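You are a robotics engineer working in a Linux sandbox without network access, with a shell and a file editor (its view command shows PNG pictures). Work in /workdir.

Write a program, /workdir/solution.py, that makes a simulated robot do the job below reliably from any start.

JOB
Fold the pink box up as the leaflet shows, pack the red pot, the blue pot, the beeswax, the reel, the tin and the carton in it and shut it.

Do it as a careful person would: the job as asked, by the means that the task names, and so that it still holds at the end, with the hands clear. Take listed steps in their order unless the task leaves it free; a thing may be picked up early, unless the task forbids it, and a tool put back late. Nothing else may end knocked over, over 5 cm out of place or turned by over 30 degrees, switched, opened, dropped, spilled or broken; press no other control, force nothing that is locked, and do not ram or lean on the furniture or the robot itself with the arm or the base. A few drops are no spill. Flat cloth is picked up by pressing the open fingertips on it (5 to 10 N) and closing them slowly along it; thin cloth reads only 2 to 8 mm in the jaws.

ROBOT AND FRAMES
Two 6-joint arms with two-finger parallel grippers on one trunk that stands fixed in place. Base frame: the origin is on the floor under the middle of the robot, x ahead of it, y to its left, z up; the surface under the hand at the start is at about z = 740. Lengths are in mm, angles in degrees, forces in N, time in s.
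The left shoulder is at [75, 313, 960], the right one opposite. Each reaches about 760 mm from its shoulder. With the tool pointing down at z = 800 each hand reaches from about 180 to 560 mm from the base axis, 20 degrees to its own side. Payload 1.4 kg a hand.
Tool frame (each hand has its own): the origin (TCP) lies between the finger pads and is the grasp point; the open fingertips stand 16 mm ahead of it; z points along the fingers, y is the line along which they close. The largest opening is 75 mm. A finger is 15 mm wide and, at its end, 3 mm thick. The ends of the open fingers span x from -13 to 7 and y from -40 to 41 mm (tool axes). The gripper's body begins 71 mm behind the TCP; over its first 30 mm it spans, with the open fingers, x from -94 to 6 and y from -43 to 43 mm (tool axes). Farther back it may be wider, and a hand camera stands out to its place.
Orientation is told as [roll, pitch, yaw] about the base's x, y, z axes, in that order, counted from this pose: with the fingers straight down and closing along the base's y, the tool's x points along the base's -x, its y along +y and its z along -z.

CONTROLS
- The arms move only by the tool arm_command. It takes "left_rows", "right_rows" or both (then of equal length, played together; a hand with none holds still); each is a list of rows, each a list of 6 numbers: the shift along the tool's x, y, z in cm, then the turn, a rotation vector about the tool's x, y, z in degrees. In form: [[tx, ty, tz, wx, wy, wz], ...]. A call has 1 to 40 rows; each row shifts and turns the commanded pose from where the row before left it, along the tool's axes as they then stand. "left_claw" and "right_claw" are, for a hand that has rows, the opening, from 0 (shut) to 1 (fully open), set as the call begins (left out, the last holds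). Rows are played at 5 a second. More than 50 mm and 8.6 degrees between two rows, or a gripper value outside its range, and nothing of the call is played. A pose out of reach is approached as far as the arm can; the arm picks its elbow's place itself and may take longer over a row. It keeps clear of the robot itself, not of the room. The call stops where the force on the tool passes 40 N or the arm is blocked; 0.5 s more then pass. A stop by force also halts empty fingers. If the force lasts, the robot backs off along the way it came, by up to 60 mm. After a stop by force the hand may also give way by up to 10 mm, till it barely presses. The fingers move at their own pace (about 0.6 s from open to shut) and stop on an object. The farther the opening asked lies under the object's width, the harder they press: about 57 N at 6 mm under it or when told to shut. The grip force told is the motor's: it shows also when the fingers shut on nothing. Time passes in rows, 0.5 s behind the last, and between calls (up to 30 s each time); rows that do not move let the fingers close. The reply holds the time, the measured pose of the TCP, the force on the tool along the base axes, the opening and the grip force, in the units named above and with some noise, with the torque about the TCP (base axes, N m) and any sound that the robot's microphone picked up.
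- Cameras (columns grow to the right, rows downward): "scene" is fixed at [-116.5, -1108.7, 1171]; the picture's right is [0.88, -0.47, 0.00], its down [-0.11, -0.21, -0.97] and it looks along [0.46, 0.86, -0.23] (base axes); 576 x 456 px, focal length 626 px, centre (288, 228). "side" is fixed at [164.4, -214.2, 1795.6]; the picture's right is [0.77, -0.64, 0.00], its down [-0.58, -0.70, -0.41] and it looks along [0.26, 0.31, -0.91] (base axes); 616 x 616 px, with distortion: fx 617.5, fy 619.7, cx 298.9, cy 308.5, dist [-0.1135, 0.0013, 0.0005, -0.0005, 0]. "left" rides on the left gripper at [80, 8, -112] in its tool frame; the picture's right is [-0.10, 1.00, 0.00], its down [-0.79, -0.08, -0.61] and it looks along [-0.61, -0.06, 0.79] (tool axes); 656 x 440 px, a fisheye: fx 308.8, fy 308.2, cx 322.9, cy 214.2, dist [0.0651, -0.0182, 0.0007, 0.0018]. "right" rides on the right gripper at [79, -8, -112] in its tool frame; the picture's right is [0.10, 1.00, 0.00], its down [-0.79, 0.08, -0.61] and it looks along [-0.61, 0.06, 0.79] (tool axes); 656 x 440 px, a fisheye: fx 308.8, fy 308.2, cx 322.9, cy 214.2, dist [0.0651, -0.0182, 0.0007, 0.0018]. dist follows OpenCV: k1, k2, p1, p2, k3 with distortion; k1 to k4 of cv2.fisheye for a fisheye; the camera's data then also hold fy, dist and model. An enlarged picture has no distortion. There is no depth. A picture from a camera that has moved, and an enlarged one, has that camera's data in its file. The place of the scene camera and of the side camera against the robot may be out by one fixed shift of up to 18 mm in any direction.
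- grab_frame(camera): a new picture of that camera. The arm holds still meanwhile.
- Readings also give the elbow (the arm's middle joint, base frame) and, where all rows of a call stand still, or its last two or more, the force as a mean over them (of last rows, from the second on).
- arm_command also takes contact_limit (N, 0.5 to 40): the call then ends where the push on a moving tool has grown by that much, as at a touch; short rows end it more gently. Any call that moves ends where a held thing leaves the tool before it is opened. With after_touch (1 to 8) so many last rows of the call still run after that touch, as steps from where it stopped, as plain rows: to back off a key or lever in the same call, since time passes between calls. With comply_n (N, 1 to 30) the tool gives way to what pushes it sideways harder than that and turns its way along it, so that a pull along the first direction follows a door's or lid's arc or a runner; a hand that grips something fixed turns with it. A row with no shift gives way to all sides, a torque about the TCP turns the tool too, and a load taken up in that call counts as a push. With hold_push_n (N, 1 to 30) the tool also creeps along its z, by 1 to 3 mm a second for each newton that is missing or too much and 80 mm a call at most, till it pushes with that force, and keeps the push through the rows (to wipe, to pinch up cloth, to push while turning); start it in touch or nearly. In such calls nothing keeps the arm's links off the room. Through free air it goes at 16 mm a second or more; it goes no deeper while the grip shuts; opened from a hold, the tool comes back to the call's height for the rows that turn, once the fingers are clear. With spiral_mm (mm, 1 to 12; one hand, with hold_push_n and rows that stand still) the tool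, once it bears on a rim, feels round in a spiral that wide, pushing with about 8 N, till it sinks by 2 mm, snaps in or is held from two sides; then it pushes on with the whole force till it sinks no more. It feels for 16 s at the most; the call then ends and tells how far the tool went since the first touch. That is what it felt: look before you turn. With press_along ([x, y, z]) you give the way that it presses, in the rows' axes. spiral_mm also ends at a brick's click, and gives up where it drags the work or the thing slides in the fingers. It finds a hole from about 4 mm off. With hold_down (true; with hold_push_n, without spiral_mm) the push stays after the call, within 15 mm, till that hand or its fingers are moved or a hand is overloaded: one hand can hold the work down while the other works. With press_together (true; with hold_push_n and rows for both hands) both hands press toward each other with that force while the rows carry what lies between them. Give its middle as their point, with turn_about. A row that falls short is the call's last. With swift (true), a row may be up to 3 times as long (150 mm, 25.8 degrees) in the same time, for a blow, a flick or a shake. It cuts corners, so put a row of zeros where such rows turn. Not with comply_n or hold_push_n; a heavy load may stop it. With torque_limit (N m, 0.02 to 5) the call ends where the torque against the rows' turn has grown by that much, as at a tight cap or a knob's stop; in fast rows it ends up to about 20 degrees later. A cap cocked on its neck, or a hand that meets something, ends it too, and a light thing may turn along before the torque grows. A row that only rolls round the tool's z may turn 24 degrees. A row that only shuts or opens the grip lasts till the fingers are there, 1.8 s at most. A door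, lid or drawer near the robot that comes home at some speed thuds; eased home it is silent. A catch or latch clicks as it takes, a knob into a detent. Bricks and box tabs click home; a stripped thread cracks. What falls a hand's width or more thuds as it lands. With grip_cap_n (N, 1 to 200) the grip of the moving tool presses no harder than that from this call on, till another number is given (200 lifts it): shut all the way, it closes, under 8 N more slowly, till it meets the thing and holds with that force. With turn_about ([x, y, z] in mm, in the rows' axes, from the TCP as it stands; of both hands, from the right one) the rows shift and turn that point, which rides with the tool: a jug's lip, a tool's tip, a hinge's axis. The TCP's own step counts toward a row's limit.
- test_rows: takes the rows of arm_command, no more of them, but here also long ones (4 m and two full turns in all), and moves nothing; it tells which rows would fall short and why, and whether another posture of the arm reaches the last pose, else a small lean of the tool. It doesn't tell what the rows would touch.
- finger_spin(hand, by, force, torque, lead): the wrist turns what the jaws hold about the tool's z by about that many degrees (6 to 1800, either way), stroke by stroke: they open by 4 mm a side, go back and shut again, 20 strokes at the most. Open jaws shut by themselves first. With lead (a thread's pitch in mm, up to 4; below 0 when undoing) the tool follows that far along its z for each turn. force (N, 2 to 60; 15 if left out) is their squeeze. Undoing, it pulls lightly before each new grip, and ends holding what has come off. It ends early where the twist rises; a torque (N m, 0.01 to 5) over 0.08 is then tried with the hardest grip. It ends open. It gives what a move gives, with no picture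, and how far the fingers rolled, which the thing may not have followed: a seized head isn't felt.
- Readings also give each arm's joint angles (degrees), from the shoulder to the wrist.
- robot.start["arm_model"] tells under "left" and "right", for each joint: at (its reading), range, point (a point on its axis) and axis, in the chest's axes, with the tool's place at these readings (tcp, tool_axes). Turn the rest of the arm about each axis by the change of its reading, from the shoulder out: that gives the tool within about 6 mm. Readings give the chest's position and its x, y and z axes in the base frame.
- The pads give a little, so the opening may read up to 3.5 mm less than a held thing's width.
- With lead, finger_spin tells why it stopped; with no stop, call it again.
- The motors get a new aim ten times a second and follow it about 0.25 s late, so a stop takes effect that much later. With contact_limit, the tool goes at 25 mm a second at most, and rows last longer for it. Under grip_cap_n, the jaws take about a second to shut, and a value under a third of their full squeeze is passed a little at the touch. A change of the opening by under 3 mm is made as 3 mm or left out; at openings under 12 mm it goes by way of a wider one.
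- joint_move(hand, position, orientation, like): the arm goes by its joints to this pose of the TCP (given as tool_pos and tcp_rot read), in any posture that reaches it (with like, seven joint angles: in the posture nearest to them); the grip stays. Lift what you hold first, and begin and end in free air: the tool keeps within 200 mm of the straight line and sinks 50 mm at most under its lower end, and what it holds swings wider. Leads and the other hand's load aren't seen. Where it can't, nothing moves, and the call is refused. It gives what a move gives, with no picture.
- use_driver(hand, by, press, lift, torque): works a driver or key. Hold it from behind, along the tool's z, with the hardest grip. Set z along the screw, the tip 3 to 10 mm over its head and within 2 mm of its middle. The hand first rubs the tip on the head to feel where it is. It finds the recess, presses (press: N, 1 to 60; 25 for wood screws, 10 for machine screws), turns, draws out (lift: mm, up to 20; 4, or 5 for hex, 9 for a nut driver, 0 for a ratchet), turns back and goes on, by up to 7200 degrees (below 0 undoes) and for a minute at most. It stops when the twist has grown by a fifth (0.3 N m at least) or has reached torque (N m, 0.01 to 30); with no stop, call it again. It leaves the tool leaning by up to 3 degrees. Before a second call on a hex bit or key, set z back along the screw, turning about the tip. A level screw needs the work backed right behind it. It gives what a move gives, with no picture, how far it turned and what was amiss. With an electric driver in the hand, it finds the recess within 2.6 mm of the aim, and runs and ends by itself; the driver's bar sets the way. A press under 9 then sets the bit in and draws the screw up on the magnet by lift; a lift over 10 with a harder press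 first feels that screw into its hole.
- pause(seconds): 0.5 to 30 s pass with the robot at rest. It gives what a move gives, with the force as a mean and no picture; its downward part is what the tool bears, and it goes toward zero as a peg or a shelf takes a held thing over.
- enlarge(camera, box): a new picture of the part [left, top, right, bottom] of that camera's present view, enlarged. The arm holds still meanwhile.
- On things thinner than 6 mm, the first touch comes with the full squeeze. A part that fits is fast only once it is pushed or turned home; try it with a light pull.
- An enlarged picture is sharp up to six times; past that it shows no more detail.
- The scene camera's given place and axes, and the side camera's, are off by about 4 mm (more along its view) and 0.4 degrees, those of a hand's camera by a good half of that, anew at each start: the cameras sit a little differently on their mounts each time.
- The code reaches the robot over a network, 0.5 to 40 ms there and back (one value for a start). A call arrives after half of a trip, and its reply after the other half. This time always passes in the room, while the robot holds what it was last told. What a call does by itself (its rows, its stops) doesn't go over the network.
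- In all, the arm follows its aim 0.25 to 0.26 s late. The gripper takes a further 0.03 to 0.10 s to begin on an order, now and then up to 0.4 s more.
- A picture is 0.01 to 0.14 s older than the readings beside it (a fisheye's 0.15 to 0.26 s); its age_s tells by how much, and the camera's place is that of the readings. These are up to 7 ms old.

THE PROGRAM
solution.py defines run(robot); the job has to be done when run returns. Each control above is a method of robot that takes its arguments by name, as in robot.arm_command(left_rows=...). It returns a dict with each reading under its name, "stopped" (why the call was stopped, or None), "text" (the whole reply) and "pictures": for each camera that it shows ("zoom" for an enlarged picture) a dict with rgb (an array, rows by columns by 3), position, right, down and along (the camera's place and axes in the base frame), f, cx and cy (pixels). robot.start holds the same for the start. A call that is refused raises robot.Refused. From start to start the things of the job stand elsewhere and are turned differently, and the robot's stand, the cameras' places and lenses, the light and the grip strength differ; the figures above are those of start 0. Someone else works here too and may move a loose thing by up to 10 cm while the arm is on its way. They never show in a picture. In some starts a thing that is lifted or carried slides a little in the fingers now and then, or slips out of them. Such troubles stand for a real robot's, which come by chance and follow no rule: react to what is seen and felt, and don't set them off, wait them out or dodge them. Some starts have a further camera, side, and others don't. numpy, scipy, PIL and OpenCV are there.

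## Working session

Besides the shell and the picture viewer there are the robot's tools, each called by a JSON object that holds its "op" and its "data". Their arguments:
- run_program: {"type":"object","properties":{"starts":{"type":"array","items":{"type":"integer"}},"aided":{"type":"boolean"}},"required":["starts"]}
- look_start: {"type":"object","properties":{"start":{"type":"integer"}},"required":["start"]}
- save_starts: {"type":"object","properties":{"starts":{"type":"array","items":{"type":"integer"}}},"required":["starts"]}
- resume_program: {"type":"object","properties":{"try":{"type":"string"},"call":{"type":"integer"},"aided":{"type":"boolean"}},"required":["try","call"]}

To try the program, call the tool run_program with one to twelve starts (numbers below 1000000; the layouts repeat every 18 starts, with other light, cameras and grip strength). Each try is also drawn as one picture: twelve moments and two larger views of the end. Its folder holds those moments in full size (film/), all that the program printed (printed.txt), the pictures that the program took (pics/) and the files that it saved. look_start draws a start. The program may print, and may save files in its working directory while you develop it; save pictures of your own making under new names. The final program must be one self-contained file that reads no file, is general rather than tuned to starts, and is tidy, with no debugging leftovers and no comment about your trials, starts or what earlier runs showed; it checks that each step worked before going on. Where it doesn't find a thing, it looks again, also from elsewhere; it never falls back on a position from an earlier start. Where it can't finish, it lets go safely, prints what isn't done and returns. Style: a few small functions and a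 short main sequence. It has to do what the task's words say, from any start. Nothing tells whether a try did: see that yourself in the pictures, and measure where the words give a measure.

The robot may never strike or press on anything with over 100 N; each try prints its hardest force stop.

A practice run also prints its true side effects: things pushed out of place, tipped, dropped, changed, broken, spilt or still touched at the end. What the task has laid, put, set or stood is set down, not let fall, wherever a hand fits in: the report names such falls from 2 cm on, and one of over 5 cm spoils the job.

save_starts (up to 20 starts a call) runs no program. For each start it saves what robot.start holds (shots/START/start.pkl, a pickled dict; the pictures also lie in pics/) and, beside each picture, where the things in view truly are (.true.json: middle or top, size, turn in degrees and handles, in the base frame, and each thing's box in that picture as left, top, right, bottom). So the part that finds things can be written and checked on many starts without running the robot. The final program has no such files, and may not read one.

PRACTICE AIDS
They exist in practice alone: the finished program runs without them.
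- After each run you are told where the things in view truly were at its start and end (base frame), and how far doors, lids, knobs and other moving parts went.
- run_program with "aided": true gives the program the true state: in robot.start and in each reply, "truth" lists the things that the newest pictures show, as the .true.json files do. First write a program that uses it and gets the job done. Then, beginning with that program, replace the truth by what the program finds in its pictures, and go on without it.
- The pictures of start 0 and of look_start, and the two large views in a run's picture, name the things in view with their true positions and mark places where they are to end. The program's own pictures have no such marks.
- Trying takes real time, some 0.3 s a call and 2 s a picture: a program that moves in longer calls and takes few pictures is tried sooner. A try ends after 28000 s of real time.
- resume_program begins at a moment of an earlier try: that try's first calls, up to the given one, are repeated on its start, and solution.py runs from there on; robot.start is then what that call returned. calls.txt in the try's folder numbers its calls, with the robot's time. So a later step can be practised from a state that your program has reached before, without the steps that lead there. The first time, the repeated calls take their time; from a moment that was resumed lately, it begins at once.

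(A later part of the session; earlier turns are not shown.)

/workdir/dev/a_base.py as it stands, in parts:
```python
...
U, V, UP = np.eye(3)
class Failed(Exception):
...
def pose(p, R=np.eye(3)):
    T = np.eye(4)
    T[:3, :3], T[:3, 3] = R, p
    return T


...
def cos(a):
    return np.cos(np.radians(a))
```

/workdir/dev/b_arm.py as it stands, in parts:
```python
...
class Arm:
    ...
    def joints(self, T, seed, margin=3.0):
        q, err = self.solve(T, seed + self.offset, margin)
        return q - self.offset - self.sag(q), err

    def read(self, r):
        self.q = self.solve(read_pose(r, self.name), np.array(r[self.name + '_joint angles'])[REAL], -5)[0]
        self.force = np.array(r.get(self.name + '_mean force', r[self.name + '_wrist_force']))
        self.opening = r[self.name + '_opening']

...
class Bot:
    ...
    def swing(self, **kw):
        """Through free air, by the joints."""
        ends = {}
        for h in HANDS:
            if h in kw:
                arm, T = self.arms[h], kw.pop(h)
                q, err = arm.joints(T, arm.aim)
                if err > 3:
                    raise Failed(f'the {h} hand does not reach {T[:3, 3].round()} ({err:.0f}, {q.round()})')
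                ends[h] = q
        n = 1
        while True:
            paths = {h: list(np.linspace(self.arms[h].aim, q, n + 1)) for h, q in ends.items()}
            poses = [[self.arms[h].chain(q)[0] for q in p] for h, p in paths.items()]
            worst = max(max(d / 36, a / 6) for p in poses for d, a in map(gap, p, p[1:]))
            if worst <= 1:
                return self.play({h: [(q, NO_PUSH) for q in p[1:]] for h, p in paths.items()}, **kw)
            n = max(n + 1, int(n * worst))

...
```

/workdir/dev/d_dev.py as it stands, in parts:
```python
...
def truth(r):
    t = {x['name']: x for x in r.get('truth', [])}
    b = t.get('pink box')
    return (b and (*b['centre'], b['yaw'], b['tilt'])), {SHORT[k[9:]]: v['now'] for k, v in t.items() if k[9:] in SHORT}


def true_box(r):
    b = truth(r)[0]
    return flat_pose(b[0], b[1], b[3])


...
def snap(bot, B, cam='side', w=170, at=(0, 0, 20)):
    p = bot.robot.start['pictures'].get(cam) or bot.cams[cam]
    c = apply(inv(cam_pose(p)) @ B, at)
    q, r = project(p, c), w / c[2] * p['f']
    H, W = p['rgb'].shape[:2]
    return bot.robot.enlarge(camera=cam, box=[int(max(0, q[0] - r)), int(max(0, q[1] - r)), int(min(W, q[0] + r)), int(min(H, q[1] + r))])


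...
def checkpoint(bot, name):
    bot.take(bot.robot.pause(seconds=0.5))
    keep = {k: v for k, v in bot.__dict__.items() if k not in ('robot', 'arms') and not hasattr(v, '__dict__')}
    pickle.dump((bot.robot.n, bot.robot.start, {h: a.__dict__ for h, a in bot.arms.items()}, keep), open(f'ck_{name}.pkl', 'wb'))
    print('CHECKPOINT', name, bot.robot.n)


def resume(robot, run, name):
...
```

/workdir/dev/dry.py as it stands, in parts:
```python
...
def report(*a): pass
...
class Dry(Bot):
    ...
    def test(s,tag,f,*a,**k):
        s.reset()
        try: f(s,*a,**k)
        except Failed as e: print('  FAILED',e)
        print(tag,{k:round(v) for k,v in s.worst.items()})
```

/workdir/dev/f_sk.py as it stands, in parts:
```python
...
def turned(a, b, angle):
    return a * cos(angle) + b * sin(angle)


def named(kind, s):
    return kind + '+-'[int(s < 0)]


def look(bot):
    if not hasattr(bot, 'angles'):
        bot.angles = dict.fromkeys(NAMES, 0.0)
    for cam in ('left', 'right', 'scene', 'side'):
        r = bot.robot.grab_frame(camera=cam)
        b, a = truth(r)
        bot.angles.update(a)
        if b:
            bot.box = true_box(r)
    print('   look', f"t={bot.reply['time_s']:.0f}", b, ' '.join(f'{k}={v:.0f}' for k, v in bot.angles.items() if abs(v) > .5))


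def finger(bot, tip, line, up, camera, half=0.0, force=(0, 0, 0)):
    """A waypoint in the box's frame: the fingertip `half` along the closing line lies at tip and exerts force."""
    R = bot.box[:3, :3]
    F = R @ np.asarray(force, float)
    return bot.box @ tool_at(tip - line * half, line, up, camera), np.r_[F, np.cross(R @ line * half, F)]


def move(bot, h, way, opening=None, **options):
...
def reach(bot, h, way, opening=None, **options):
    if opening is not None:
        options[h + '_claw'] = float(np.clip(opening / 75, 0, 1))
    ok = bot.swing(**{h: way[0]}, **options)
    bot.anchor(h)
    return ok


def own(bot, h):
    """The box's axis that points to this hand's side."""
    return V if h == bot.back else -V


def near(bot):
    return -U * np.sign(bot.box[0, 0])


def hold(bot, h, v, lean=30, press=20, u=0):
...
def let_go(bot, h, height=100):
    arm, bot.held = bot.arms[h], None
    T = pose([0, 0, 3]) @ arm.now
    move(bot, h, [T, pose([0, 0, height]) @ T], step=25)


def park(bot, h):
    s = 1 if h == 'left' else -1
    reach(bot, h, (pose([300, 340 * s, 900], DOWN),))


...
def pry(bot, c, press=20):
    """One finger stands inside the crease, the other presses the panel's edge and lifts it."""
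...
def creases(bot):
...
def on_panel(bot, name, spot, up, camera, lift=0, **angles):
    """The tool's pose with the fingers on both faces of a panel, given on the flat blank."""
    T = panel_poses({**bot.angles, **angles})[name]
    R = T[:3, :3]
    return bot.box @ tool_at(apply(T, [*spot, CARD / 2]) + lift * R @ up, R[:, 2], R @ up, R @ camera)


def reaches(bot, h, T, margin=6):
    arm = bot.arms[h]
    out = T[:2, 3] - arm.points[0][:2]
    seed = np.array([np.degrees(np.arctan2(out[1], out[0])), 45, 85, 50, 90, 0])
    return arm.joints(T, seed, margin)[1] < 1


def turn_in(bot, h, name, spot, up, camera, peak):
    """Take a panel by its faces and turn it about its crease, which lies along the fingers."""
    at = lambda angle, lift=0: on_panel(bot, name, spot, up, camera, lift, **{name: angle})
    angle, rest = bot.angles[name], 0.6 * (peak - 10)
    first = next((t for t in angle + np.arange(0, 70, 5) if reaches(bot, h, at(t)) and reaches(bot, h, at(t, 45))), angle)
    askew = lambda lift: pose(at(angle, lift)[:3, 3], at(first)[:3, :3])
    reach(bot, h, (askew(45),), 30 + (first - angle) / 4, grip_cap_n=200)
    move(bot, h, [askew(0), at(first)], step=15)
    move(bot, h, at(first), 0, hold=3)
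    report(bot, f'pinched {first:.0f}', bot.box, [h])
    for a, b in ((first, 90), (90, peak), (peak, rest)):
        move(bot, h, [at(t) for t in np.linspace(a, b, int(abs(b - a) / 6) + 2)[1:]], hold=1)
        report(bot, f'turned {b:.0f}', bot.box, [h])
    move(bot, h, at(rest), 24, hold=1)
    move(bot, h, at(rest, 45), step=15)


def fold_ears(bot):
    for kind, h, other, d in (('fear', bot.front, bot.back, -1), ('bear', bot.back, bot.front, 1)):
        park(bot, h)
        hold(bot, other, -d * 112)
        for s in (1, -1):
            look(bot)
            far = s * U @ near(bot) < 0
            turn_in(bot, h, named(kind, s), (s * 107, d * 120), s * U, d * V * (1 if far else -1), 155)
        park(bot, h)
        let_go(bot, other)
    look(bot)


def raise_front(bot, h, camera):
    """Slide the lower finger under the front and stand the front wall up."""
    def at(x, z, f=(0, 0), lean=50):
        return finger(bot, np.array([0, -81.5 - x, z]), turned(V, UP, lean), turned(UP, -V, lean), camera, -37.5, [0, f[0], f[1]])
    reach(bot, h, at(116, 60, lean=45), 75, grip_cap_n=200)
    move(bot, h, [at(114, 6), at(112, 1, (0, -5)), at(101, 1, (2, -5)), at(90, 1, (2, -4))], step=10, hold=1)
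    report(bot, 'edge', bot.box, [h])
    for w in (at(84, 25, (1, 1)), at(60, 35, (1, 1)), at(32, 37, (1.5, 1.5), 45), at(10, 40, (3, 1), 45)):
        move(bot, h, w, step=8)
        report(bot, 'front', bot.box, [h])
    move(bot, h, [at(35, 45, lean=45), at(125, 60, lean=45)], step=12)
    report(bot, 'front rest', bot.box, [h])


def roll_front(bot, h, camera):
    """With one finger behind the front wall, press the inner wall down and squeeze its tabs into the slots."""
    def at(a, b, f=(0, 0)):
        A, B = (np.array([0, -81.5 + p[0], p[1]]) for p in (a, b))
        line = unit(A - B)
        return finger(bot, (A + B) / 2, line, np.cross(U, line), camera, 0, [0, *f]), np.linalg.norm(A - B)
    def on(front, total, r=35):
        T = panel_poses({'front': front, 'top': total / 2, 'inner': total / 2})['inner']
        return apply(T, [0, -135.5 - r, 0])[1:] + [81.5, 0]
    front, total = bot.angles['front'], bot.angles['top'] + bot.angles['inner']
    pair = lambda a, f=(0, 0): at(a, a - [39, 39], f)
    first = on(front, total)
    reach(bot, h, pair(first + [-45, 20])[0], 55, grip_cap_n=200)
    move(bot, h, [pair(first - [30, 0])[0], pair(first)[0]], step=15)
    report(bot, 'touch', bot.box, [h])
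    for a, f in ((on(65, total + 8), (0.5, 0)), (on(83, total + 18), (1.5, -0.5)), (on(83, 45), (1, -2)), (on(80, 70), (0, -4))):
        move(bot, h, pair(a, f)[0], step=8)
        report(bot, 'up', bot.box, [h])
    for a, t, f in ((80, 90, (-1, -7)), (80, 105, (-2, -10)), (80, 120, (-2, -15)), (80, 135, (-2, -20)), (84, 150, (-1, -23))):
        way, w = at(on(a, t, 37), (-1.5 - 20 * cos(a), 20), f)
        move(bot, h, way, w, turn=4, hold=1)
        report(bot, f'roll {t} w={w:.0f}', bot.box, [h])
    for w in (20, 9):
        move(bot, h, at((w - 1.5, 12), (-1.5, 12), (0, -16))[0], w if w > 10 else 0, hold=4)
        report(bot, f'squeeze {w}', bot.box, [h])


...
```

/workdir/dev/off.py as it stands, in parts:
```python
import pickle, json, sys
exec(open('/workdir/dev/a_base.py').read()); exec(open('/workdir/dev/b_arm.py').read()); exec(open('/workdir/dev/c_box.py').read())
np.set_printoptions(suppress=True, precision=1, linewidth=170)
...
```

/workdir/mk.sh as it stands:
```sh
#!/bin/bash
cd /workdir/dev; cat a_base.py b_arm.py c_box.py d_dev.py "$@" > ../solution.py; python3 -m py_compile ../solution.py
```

```bash
cd /workdir && python3 - <<'E'
s=open('dev/f_sk.py').read()
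a=s.index('def turn_in'); b=s.index('def raise_front')
s=s[:a]+'''def turn_in(bot, h, kind, s):
    """Lead an ear round with one finger, then squeeze it against its side wall so that it stays square."""
    d, name, wide = own(bot, h), named(kind, s), 56
    def at(angle, z=31, f=0, opening=wide):
        along, out = turned(d, -s * U, angle), turned(s * U, d, angle)
        tip = 76.5 * s * U + 78.6 * d + 39 * along + np.interp(angle, (90, 135), (7, 3)) * out + z * UP
        return finger(bot, tip, s * U, turned(UP, d, 25), d, -opening / 2, -f * out)
    angle = bot.angles[name]
    reach(bot, h, at(angle - 22, 85), wide, grip_cap_n=200)
    move(bot, h, at(angle - 22), step=15)
    move(bot, h, [at(t, f=min(1.2, t / 80)) for t in np.arange(135, angle - 15, -15)[::-1]], step=12, hold=1)
    report(bot, 'led', bot.box, [h])
    move(bot, h, at(135), 0, hold=5, grip_cap_n=12)
    report(bot, 'squeezed', bot.box, [h])
    move(bot, h, at(135), wide, hold=2, grip_cap_n=200)
    move(bot, h, [at(t) for t in (120, 105, 90, 75)] + [at(75, 85)], step=15)


def fold_ears(bot):
    for kind, h, other, d in (('fear', bot.front, bot.back, -1), ('bear', bot.back, bot.front, 1)):
        park(bot, h)
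        hold(bot, other, -d * 112)
        for s in (1, -1):
            look(bot)
            turn_in(bot, h, kind, s)
        park(bot, h)
        let_go(bot, other)
    look(bot)


'''+s[b:]
a=s.index('def reaches'); b=s.index('def turn_in')
s=s[:a]+s[b:]
a=s.index("    for a, t, f in ((80, 90"); 
s=s[:a]+'''    for a, t, f in ((82, 90, (-1, -5)), (82, 105, (-1.5, -5)), (84, 120, (-1.5, -5)), (86, 135, (-1.5, -5)), (88, 150, (-1.5, -5))):
        way, w = at(on(a, t, 37), (-1.5 - 20 * cos(a), 20), f)
        move(bot, h, way, w, turn=4, hold=1)
        report(bot, f'roll {t} w={w:.0f}', bot.box, [h])
    move(bot, h, at((20, 12), (-1.5, 12), (0, -2))[0], 21, hold=1)
    report(bot, 'low', bot.box, [h])
    move(bot, h, at((7.5, 12), (-1.5, 12), (0, -2))[0], 0, hold=4)
    report(bot, 'squeeze', bot.box, [h])
    move(bot, h, at((22, 14), (-8, 14))[0], 30, hold=2)
    report(bot, 'open', bot.box, [h])
    move(bot, h, at((22, 75), (-8, 75))[0], step=15)


def seat_front(bot, h):
    """Press on the top of the rolled wall till its tabs click home."""
    def on(z, f=0):
        return finger(bot, np.array([0, -77, z]), U, UP, -V, 0, [0, 0, -f])
    reach(bot, h, on(75), 60)
    move(bot, h, [on(54), on(52, 29)], hold=2, step=10)
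    report(bot, 'seated', bot.box, [h])
    move(bot, h, [on(54), on(90)])


def fold_front(bot):
    park(bot, bot.front)
    hold(bot, bot.back, 20, 20)
    pry(bot, creases(bot)[3], 16)
    look(bot)
    raise_front(bot, bot.front, near(bot))
    look(bot)
    checkpoint(bot, 'raised')
    if bot.angles['front'] < 35:
        return
    roll_front(bot, bot.front, near(bot))
    seat_front(bot, bot.front)
    park(bot, bot.front)
    let_go(bot, bot.back)
    park(bot, bot.back)
    look(bot)
'''
open('dev/f_sk.py','w').write(s)
s=open('dev/f_sk.py').read()
s=s.replace("""    for cam in ('left', 'right', 'scene', 'side'):
        r = bot.robot.grab_frame(camera=cam)
        b, a = truth(r)
        bot.angles.update(a)
        if b:
            bot.box = true_box(r)
""","""    for cam, at in (('side', (0, 0, 20)), ('side', (0, 110, 20)), ('side', (0, -110, 20)), ('side', (0, 230, 20)), ('side', (90, 0, 20)), ('side', (-90, 0, 20))):
        r = snap(bot, bot.box, cam, 25, at)
        b, a = truth(r)
        bot.angles.update(a)
        if b:
            bot.box, where = true_box(r), b
    b = where
""")
open('dev/f_sk.py','w').write(s)
E
cat > dev/e7.py <<'E'
def run(robot):
    bot = resume(robot, '044', 'sides')
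    fold_ears(bot)
    checkpoint(bot, 'ears')
    fold_front(bot)
    checkpoint(bot, 'tray')
E
cat > /tmp/t3.py <<'E'
exec(open('/workdir/dev/dry.py').read())
for box in ((384,-60,3),(390,-25,-6),(370,-40,8)):
  b=Dry(7,box,**{'side+':88,'side-':92,'bear-':-40,'fear-':-40,'bear+':-14,'fear+':-19})
  b.test('ears',fold_ears)
E
./mk.sh f_sk.py e7.py; python3 /tmp/t3.py
```

```text
ears {'margin': 11, 'plate': 14, 'hands': 121, 'off': 85, 'rows': 289}
ears {'margin': 9, 'plate': 14, 'hands': 121, 'off': 76, 'rows': 288}
ears {'margin': 12, 'plate': -9, 'hands': 121, 'off': 81, 'rows': 287}
```

```bash
cd /workdir && python3 - <<'E'
s=open('dev/f_sk.py').read()
a=s.index("    reach(bot, h, at(angle - 22, 85), wide"); b=s.index("    report(bot, 'led'")
s=s[:a]+'''    first = min(angle - 22, 45)
    reach(bot, h, at(first, 85, 0, 0), 0, grip_cap_n=200)
    move(bot, h, [at(t, 31, np.clip(t / 80, 0, 1), 0) for t in np.linspace(first, 45, int((45 - first) / 15) + 2)], step=15)
    move(bot, h, [at(t, f=1.2) for t in range(60, 136, 15)], wide, step=12, hold=1)
'''+s[b:]
open('dev/f_sk.py','w').write(s)
E
./mk.sh f_sk.py e7.py; python3 /tmp/t3.py
```

```text
ears {'margin': 11, 'plate': 50, 'hands': 121, 'off': 85, 'rows': 293}
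ears {'margin': 9, 'plate': 49, 'hands': 121, 'off': 76, 'rows': 292}
ears {'margin': 12, 'plate': 25, 'hands': 121, 'off': 81, 'rows': 291}
```

{"op": "resume_program", "data": {"try": "044_start7", "call": 174, "aided": true}}

```text
start 7: the program ran to its end; ended at 357 s after 98 calls; force stops 0; side effects: kit box is still touched; picture: runs/055_start7/film.png
truly, at the start (base frame, mm): pink box middle [412.0, -73.0, 741.0], turned 14.0 degrees; red pot middle [551.0, 137.0, 751.0], turned 111.0 degrees; pink box inside top [412.0, -72.0, 743.0], turned 14.0 degrees; blue pot middle [646.0, 150.0, 751.0], turned 173.0 degrees; beeswax middle [608.0, -199.0, 749.0], turned 101.0 degrees; reel middle [554.0, 213.0, 750.0], turned -159.0 degrees; tin middle [645.0, -263.0, 749.0], turned -57.0 degrees; carton middle [617.0, -20.0, 750.0], turned -153.0 degrees; teal peg bar middle [436.0, -628.0, 753.0], turned -87.0 degrees; pink box left lid wing middle [275.0, 109.0, 741.0], turned to 0.0 degrees (shut 90.0, open 0.0); pink box lid middle [363.0, 127.0, 741.0], turned to 0.0 degrees (shut 90.0, open 0.0); pink peg bar middle [486.0, -632.0, 753.0], turned 88.0 degrees; pink box lid flap middle [341.0, 220.0, 741.0], turned to 0.0 degrees (shut 90.0, open 0.0); pink box right lid wing middle [451.0, 152.0, 741.0], turned to 0.0 degrees (shut 90.0, open 0.0); pink box left back ear middle [290.0, 5.0, 741.0], turned to 0.0 degrees (shut 90.0, open 0.0); pink peg bar middle [536.0, -628.0, 753.0], turned -89.0 degrees
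truly, at the end (base frame, mm): pink box middle [384.0, -44.0, 741.0], turned 1.0 degrees; red pot middle [551.0, 137.0, 751.0], turned 111.0 degrees; pink box inside top [384.0, -42.0, 743.0], turned 1.0 degrees; blue pot middle [646.0, 150.0, 751.0], turned 173.0 degrees; beeswax middle [608.0, -199.0, 749.0], turned 101.0 degrees; reel middle [554.0, 213.0, 750.0], turned -159.0 degrees; tin middle [645.0, -263.0, 749.0], turned -57.0 degrees; carton middle [617.0, -20.0, 750.0], turned -153.0 degrees; pink box back wall middle [381.0, 62.0, 742.0], turned to 0.2 degrees (shut 90.0, open 0.0); pink box right side middle [462.0, -42.0, 766.0], turned to 84.7 degrees (shut 90.0, open 0.0); pink box left side middle [300.0, -46.0, 765.0], turned to 72.5 degrees (shut 90.0, open 0.0); pink box inner wall middle [387.0, -202.0, 753.0], turned to 25.5 degrees (shut 90.0, open 0.0); pink box right back ear middle [459.0, 63.0, 765.0], turned to 2.8 degrees (shut 90.0, open 0.0); pink box left back ear middle [300.0, 59.0, 765.0], turned to 6.0 degrees (shut 90.0, open 0.0); pink box wall top middle [387.0, -177.0, 742.0], turned to -0.2 degrees (shut 90.0, open 0.0); pink box front wall middle [386.0, -150.0, 742.0], turned to 0.7 degrees (shut 90.0, open 0.0)
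truly, parts that move: pink box left lid wing turns from 90 (shut) to 0 (open) degrees: 0 at the start, 0 to 0.2 on the way, 0.2 at the end; pink box lid turns from 90 (shut) to 0 (open) degrees: 0 at the start, -0.3 to 0.2 on the way, 0.1 at the end; pink box lid flap turns from 90 (shut) to 0 (open) degrees: 0 at the start, 0 to 0.1 on the way, 0.1 at the end; pink box right lid wing turns from 90 (shut) to 0 (open) degrees: 0 at the start, 0 to 0.3 on the way, 0.3 at the end; pink box left back ear turns from 90 (shut) to 0 (open) degrees: 0 at the start, -77.7 to 36.8 on the way, 6 at the end; pink box left front ear turns from 90 (shut) to 0 (open) degrees: -0 at the start, -77.8 to 23.2 on the way, 6.4 at the end; pink box inner wall turns from 90 (shut) to 0 (open) degrees: 0 at the start, 0 to 56.1 on the way, 25.5 at the end; pink box wall top turns from 90 (shut) to 0 (open) degrees: -0 at the start, -0.8 to 11.2 on the way, -0.2 at the end
```

```bash
cd /workdir && cat runs/055*/log.txt | tail -62 | cut -c1-200
```

```text
hold l (-7,116,-4) d(-7,4,-7) e(7,9,-3) F(-1,1,-20) o0 | [385, -60, 741, 3] 
   look t=232 (385.0, -60.0, 741.0, 3.0, 0) fear+=-19 side+=88 bear-=-40 side-=93 bear+=-14 fear-=-40
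led r (91,-60,37) d(16,-7,6) e(-9,-40,-3) F(2,1,-0) o56 | [382, -60, 741, 2] fear+=2.4 side+=112.6
squeezed r (80,-59,34) d(5,-6,3) e(-8,-10,-6) F(1,1,-1) o9 | [382, -60, 741, 2] fear+=2.4 side+=95.4
   look t=247 (379.0, -61.0, 742.0, 1.0, 0) fear+=2 side+=89 bear-=-40 side-=93 bear+=-14 fear-=-40
led r (-99,-82,25) d(-25,-29,-6) e(-59,45,-26) F(2,4,-1) o56 | [380, -60, 744, 1] fear-=21.9 front=-6.3 side-=108.1 top=2.2
squeezed r (-89,-62,28) d(-14,-9,-3) e(-15,21,-10) F(2,1,-1) o28 | [380, -60, 741, 1] fear-=4.8 side-=100.6
hold r (-6,-116,-4) d(-6,-4,-7) e(-8,6,-3) F(-1,1,-22) o0 | [383, -61, 742, 2] fear-=4.8
   look t=277 (383.0, -61.0, 742.0, 2.0, 0) inner=1 fear+=2 side+=89 bear-=-40 side-=93 bear+=-14 fear-=5
led l (91,57,35) d(16,4,4) e(6,-34,9) F(2,-4,-1) o56 | [377, -61, 742, 4] bear+=2.8 side+=105.2
squeezed l (81,55,34) d(6,2,3) e(3,-11,7) F(1,-2,-1) o19 | [377, -61, 742, 4] bear+=2.8 side+=93.7
   look t=291 (375.0, -60.0, 742.0, 5.0, 0) inner=1 fear+=2 side+=89 bear-=-40 side-=93 bear+=3 fear-=5
led l (-83,108,33) d(-8,55,2) e(110,26,49) F(2,-14,-14) o56 | [378, -60, 742, 4] back=-2.6 bear-=36.8
squeezed l (-78,71,28) d(-3,18,-3) e(40,6,19) F(2,-10,-10) o0 | [378, -60, 742, 4] bear-=6.7
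   look t=313 (385.0, -59.0, 742.0, 1.0, 0) inner=1 fear+=2 side+=89 bear-=-40 side-=93 bear+=3 fear-=4
CHECKPOINT ears 239
hold l (-5,22,-2) d(-5,2,-5) e(6,8,0) F(-1,-1,-19) o0 | [385, -59, 741, 1] bear-=6.4
pry r (-7,-158,-3) d(-7,-6,-4) e(-13,13,4) F(-0,1,-16) o54 | [385, -59, 741, 1] 
rolled 9 r (-7,-157,4) d(-7,-8,-3) e(-12,16,0) F(0,1,-14) o52 | [385, -59, 741, 1] inner=7.9 top=8.0
rolled 19 r (-8,-155,8) d(-8,-9,-4) e(-16,13,0) F(1,2,-15) o48 | [385, -59, 741, 1] inner=16.1 top=9.5
rolled 28 r (-8,-155,11) d(-8,-12,-3) e(-24,17,-1) F(2,3,-12) o42 | [385, -59, 741, 1] inner=29.2 side+=86.5 side-=84.3 top=6.2
   look t=341 (385.0, -59.0, 741.0, 1.0, 0) top=-1 inner=10 fear+=2 side+=86 bear-=6 side-=84 bear+=3 fear-=4
edge r (1,-157,27) d(1,-9,-3) e(-18,-12,0) F(-2,5,-4) o75 | [385, -59, 741, 1] 
front r (-5,-143,46) d(-5,-2,-8) e(-6,-1,5) F(-2,2,6) o75 | [385, -59, 741, 1] inner=26.8 side-=76.3 top=9.5
front r (-4,-136,50) d(-4,-18,-14) e(-38,0,-3) F(-1,6,4) o75 | [385, -59, 741, 1] fear-=5.4 inner=34.6 side-=67.6 top=11.2
front r (-2,-122,48) d(-2,-35,-15) e(-77,-1,-16) F(-3,13,2) o75 | [385, -56, 741, 1] fear-=5.8 inner=46.0 side-=60.7 top=10.1
front r (-3,-104,50) d(-3,-39,-17) e(-86,2,-17) F(-2,15,0) o75 | [384, -44, 741, 1] fear-=6.4 inner=56.1 side-=52.5 top=8.5
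front rest r (-4,-183,84) d(-4,-3,-3) e(-4,7,5) F(2,-1,-0) o75 | [384, -44, 741, 1] inner=25.5 side+=84.7 side-=72.5
   look t=355 (384.0, -44.0, 741.0, 1.0, 0) front=1 inner=26 fear+=2 side+=85 bear-=6 side-=72 bear+=3 fear-=4
CHECKPOINT raised 271
CHECKPOINT tray 272
```

```bash
cd /workdir && python3 - <<'E'
s=open('dev/f_sk.py').read()
a=s.index('def turn_in'); b=s.index('def raise_front')
s=s[:a]+'''def reaches(bot, h, T, margin=6):
    arm = bot.arms[h]
    out = T[:2, 3] - arm.points[0][:2]
    seed = np.array([np.degrees(np.arctan2(out[1], out[0])), 45, 85, 50, 90, 0])
    return arm.joints(T, seed, margin)[1] < 1


def turn_in(bot, h, name, spot, up, camera, peak):
    """Take a panel by its faces and turn it about its crease, which lies along the fingers."""
    at = lambda angle, lift=0: on_panel(bot, name, spot, up, camera, lift, **{name: angle})
    angle, rest = bot.angles[name], 0.6 * (peak - 20)
    first = next((t for t in angle + np.arange(0, 70, 5) if reaches(bot, h, at(t)) and reaches(bot, h, at(t, 45))), angle)
    askew = lambda lift: pose(at(angle, lift)[:3, 3], at(first)[:3, :3])
    reach(bot, h, (askew(45),), 30 + (first - angle) / 4, grip_cap_n=200)
    move(bot, h, [askew(0), at(first)], step=15)
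    move(bot, h, at(first), 0, hold=3)
    report(bot, f'pinched {first:.0f}', bot.box, [h])
    for a, b in ((first, peak), (peak, rest)):
        move(bot, h, [at(t) for t in np.linspace(a, b, int(abs(b - a) / 6) + 2)[1:]], hold=1)
        report(bot, f'turned {b:.0f}', bot.box, [h])
    move(bot, h, at(rest), 24, hold=1)
    move(bot, h, at(rest, 45), step=15)
    bot.angles[name] = rest


def set_ear(bot, h, kind, s):
    """Lead an ear on with one finger, then squeeze it against its side wall so that it stays square."""
    d, wide = own(bot, h), 56
    def at(angle, z=31, f=0):
        along, out = turned(d, -s * U, angle), turned(s * U, d, angle)
        tip = 76.5 * s * U + 78.6 * d + 41 * along + np.interp(angle, (90, 135), (7, 3)) * out + z * UP
        return finger(bot, tip, s * U, turned(UP, d, 25), d, -wide / 2, -f * out)
    angle = bot.angles[named(kind, s)]
    reach(bot, h, at(angle - 22, 85), wide, grip_cap_n=200)
    move(bot, h, [at(angle - 22), at(angle)] + [at(t, f=1.2) for t in range(90, 136, 15)], step=12, hold=1)
    report(bot, 'led', bot.box, [h])
    move(bot, h, at(135), 0, hold=5, grip_cap_n=12)
    report(bot, 'squeezed', bot.box, [h])
    move(bot, h, at(135), wide, hold=2, grip_cap_n=200)
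    move(bot, h, [at(t) for t in (120, 105, 90, 75)] + [at(75, 85)], step=15)


def fold_ears(bot):
    for kind, h, other, d in (('fear', bot.front, bot.back, -1), ('bear', bot.back, bot.front, 1)):
        park(bot, h)
        hold(bot, other, -d * 112)
        for s in (1, -1):
            look(bot)
            far = s * U @ near(bot) < 0
            turn_in(bot, h, named(kind, s), (s * 107, d * 120), s * U, d * V * (1 if far else -1), 145)
            set_ear(bot, h, kind, s)
        park(bot, h)
        let_go(bot, other)
    look(bot)


'''+s[b:]
open('dev/f_sk.py','w').write(s)
E
./mk.sh f_sk.py e7.py; python3 /tmp/t3.py
```

```text
  FAILED the right hand does not reach [ 290. -175.  834.] (453, [  27.  -14.  151.   45.   87. -115.])
ears {'margin': 11, 'plate': 66, 'hands': 80, 'off': 85, 'rows': 136}
  FAILED the right hand does not reach [ 279. -124.  834.] (3, [ 30.   9. 131.  42.  89. 115.])
ears {'margin': 9, 'plate': 106, 'hands': 80, 'off': 76, 'rows': 135}
  FAILED the right hand does not reach [ 286. -163.  834.] (441, [  30.  -13.  150.   45.   88. -115.])
ears {'margin': 12, 'plate': 35, 'hands': 80, 'off': 81, 'rows': 137}
```

{"op": "resume_program", "data": {"try": "044_start7", "call": 174, "aided": true}}

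```text
start 7: the program crashed; ended at 263 s after 27 calls; force stops 0; side effects: kit box back is still touched; picture: runs/056_start7/film.png
truly, at the start (base frame, mm): pink box middle [412.0, -73.0, 741.0], turned 14.0 degrees; red pot middle [551.0, 137.0, 751.0], turned 111.0 degrees; pink box inside top [412.0, -72.0, 743.0], turned 14.0 degrees; blue pot middle [646.0, 150.0, 751.0], turned 173.0 degrees; beeswax middle [608.0, -199.0, 749.0], turned 101.0 degrees; reel middle [554.0, 213.0, 750.0], turned -159.0 degrees; tin middle [645.0, -263.0, 749.0], turned -57.0 degrees; carton middle [617.0, -20.0, 750.0], turned -153.0 degrees; teal peg bar middle [436.0, -628.0, 753.0], turned -87.0 degrees; pink box left lid wing middle [275.0, 109.0, 741.0], turned to 0.0 degrees (shut 90.0, open 0.0); pink box lid middle [363.0, 127.0, 741.0], turned to 0.0 degrees (shut 90.0, open 0.0); pink peg bar middle [486.0, -632.0, 753.0], turned 88.0 degrees; pink box lid flap middle [341.0, 220.0, 741.0], turned to 0.0 degrees (shut 90.0, open 0.0); pink box right lid wing middle [451.0, 152.0, 741.0], turned to 0.0 degrees (shut 90.0, open 0.0); pink box left back ear middle [290.0, 5.0, 741.0], turned to 0.0 degrees (shut 90.0, open 0.0); pink peg bar middle [536.0, -628.0, 753.0], turned -89.0 degrees
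truly, at the end (base frame, mm): pink box middle [385.0, -60.0, 741.0], turned 3.0 degrees; red pot middle [551.0, 137.0, 751.0], turned 111.0 degrees; pink box inside top [385.0, -58.0, 743.0], turned 3.0 degrees; blue pot middle [646.0, 150.0, 751.0], turned 173.0 degrees; beeswax middle [608.0, -199.0, 749.0], turned 101.0 degrees; reel middle [554.0, 213.0, 750.0], turned -159.0 degrees; tin middle [645.0, -263.0, 749.0], turned -57.0 degrees; carton middle [617.0, -20.0, 750.0], turned -153.0 degrees; pink box back wall middle [380.0, 46.0, 741.0], turned to -0.0 degrees (shut 90.0, open 0.0); pink box right front ear middle [440.0, -142.0, 768.0], turned to 77.6 degrees (shut 90.0, open 0.0); pink box lid middle [375.0, 146.0, 742.0], turned to 0.2 degrees (shut 90.0, open 0.0); pink box left back ear middle [287.0, 34.0, 766.0], turned to -39.8 degrees (shut 90.0, open 0.0); pink box right back ear middle [465.0, 49.0, 765.0], turned to -14.3 degrees (shut 90.0, open 0.0); pink box front wall middle [390.0, -166.0, 742.0], turned to 0.2 degrees (shut 90.0, open 0.0); pink box wall top middle [392.0, -193.0, 742.0], turned to 0.1 degrees (shut 90.0, open 0.0); pink box left lid wing middle [284.0, 144.0, 742.0], turned to 0.1 degrees (shut 90.0, open 0.0)
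truly, parts that move: pink box left lid wing turns from 90 (shut) to 0 (open) degrees: 0 at the start, 0 to 0.1 on the way, 0.1 at the end; pink box lid turns from 90 (shut) to 0 (open) degrees: 0 at the start, -0.3 to 0.2 on the way, 0.2 at the end; pink box lid flap turns from 90 (shut) to 0 (open) degrees: 0 at the start, 0 to 0 on the way, 0 at the end; pink box right lid wing turns from 90 (shut) to 0 (open) degrees: 0 at the start, 0 to 0.3 on the way, 0.3 at the end; pink box left back ear turns from 90 (shut) to 0 (open) degrees: 0 at the start, -39.8 to 0 on the way, -39.8 at the end; pink box left side turns from 90 (shut) to 0 (open) degrees: 92.7 at the start, 92.7 to 92.7 on the way, 92.7 at the end; pink box left front ear turns from 90 (shut) to 0 (open) degrees: -39.8 at the start, -39.8 to -39.8 on the way, -39.8 at the end; pink box back wall turns from 90 (shut) to 0 (open) degrees: 0.2 at the start, -0 to 0.2 on the way, -0 at the end
Traceback (most recent call last):
  File "solution.py", line 897, in run
    fold_ears(bot)
    ~~~~~~~~~^^^^^
  File "solution.py", line 817, in fold_ears
    turn_in(bot, h, named(kind, s), (s * 107, d * 120), s * U, d * V * (1 if far else -1), 145)
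    ~~~~~~~^^^^^^^^^^^^^^^^^^^^^^^^^^^^^^^^^^^^^^^^^^^^^^^^^^^^^^^^^^^^^^^^^^^^^^^^^^^^^^^^^^^^
  File "solution.py", line 781, in turn_in
    reach(bot, h, (askew(45),), 30 + (first - angle) / 4, grip_cap_n=200)
    ~~~~~^^^^^^^^^^^^^^^^^^^^^^^^^^^^^^^^^^^^^^^^^^^^^^^^^^^^^^^^^^^^^^^^
  File "solution.py", line 619, in reach
    ok = bot.swing(**{h: way[0]}, **options)
  File "solution.py", line 275, in swing
    raise Failed(f'the {h} hand does not reach {T[:3, 3].round()} ({err:.0f}, {q.round()})')
<run_path>.Failed: the right hand does not reach [ 292. -175.  834.] (455, [  26.  -14.  153.   44.   85. -112.])
```

```bash
cd /workdir && cat runs/056*/log.txt | grep -v '^pinched\|^turned 7\|^hold' | cut -c1-200
```

```text
   look t=232 (385.0, -60.0, 741.0, 3.0, 0) fear+=-19 side+=88 bear-=-40 side-=93 bear+=-14 fear-=-40
turned 145 r (54,-46,33) d(1,-2,0) e(-2,-4,2) F(-3,-2,-1) o2 | [385, -60, 741, 3] fear+=145.2
led r (77,-51,34) d(3,0,3) e(7,-9,-2) F(4,2,-1) o56 | [385, -60, 741, 3] fear+=138.5 side+=84.8
squeezed r (70,-55,30) d(-4,-3,-1) e(-3,7,-3) F(2,1,-0) o28 | [385, -60, 741, 3] fear+=142.6 side+=83.2
   look t=263 (385.0, -60.0, 741.0, 3.0, 0) fear+=78 side+=88 bear-=-40 side-=93 bear+=-14 fear-=-40
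```

```bash
cd /workdir && python3 - <<'E'
s=open('dev/b_arm.py').read()
s=s.replace("""    def read(self, r):""","""    def posture(self, T, margin=3.0):
        \"\"\"Joint angles for a pose, however far off it is, or None.\"\"\"
        out = T[:2, 3] - self.points[0][:2]
        for roll in (0, 75, -75):
            q, err = self.joints(T, np.array([np.degrees(np.arctan2(out[1], out[0])), 45, 85, 50, 90, roll]), margin)
            if err < 1:
                return q

    def read(self, r):""")
s=s.replace("""                arm, T = self.arms[h], kw.pop(h)
                q, err = arm.joints(T, arm.aim)
                if err > 3:
                    raise Failed(f'the {h} hand does not reach {T[:3, 3].round()} ({err:.0f}, {q.round()})')
                ends[h] = q
""","""                T = kw.pop(h)
                ends[h] = self.arms[h].posture(T)
                if ends[h] is None:
                    raise Failed(f'the {h} hand does not reach {T[:3, 3].round()}')
""")
open('dev/b_arm.py','w').write(s)
s=open('dev/f_sk.py').read()
a=s.index('def reaches'); b=s.index('def turn_in')
s=s[:a]+'''def reaches(bot, h, T, margin=6):
    return bot.arms[h].posture(T, margin) is not None


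'''+s[b:]
s=s.replace("0, hold=5, grip_cap_n=12)","0, hold=5, grip_cap_n=32)")
open('dev/f_sk.py','w').write(s)
E
./mk.sh f_sk.py e7.py; python3 /tmp/t3.py
```

```text
ears {'margin': 3, 'plate': 55, 'hands': 67, 'off': 85, 'rows': 572}
  FAILED the right hand does not reach [ 279. -124.  834.]
ears {'margin': 9, 'plate': 106, 'hands': 80, 'off': 76, 'rows': 135}
  FAILED the left hand does not reach [256.  55. 834.]
ears {'margin': 4, 'plate': 35, 'hands': 67, 'off': 81, 'rows': 427}
```

```bash
cd /workdir; ls; ls runs | tail -5; wc -l dev/*.py; cat mk.sh
```

```text
__pycache__
dev
mk.sh
mont.py
pics
runs
shots
solution.py
start0
summ.py
052_start7
053_start7
054_start7
055_start7
056_start7
  101 dev/a_base.py
  202 dev/b_arm.py
   79 dev/base.py
   31 dev/bot0.py
  152 dev/c_box.py
   37 dev/cal1.py
   34 dev/cam.py
  115 dev/d_dev.py
   42 dev/dry.py
   23 dev/e1.py
   24 dev/e2.py
   39 dev/e3.py
   60 dev/e4.py
   31 dev/e5.py
   81 dev/e6.py
    6 dev/e7.py
  328 dev/f_sk.py
  298 dev/f_sk_old.py
   70 dev/fit0.py
   62 dev/g_lid.py
   43 dev/off.py
 1858 total
#!/bin/bash
cd /workdir/dev; cat a_base.py b_arm.py c_box.py d_dev.py "$@" > ../solution.py; python3 -m py_compile ../solution.py
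```

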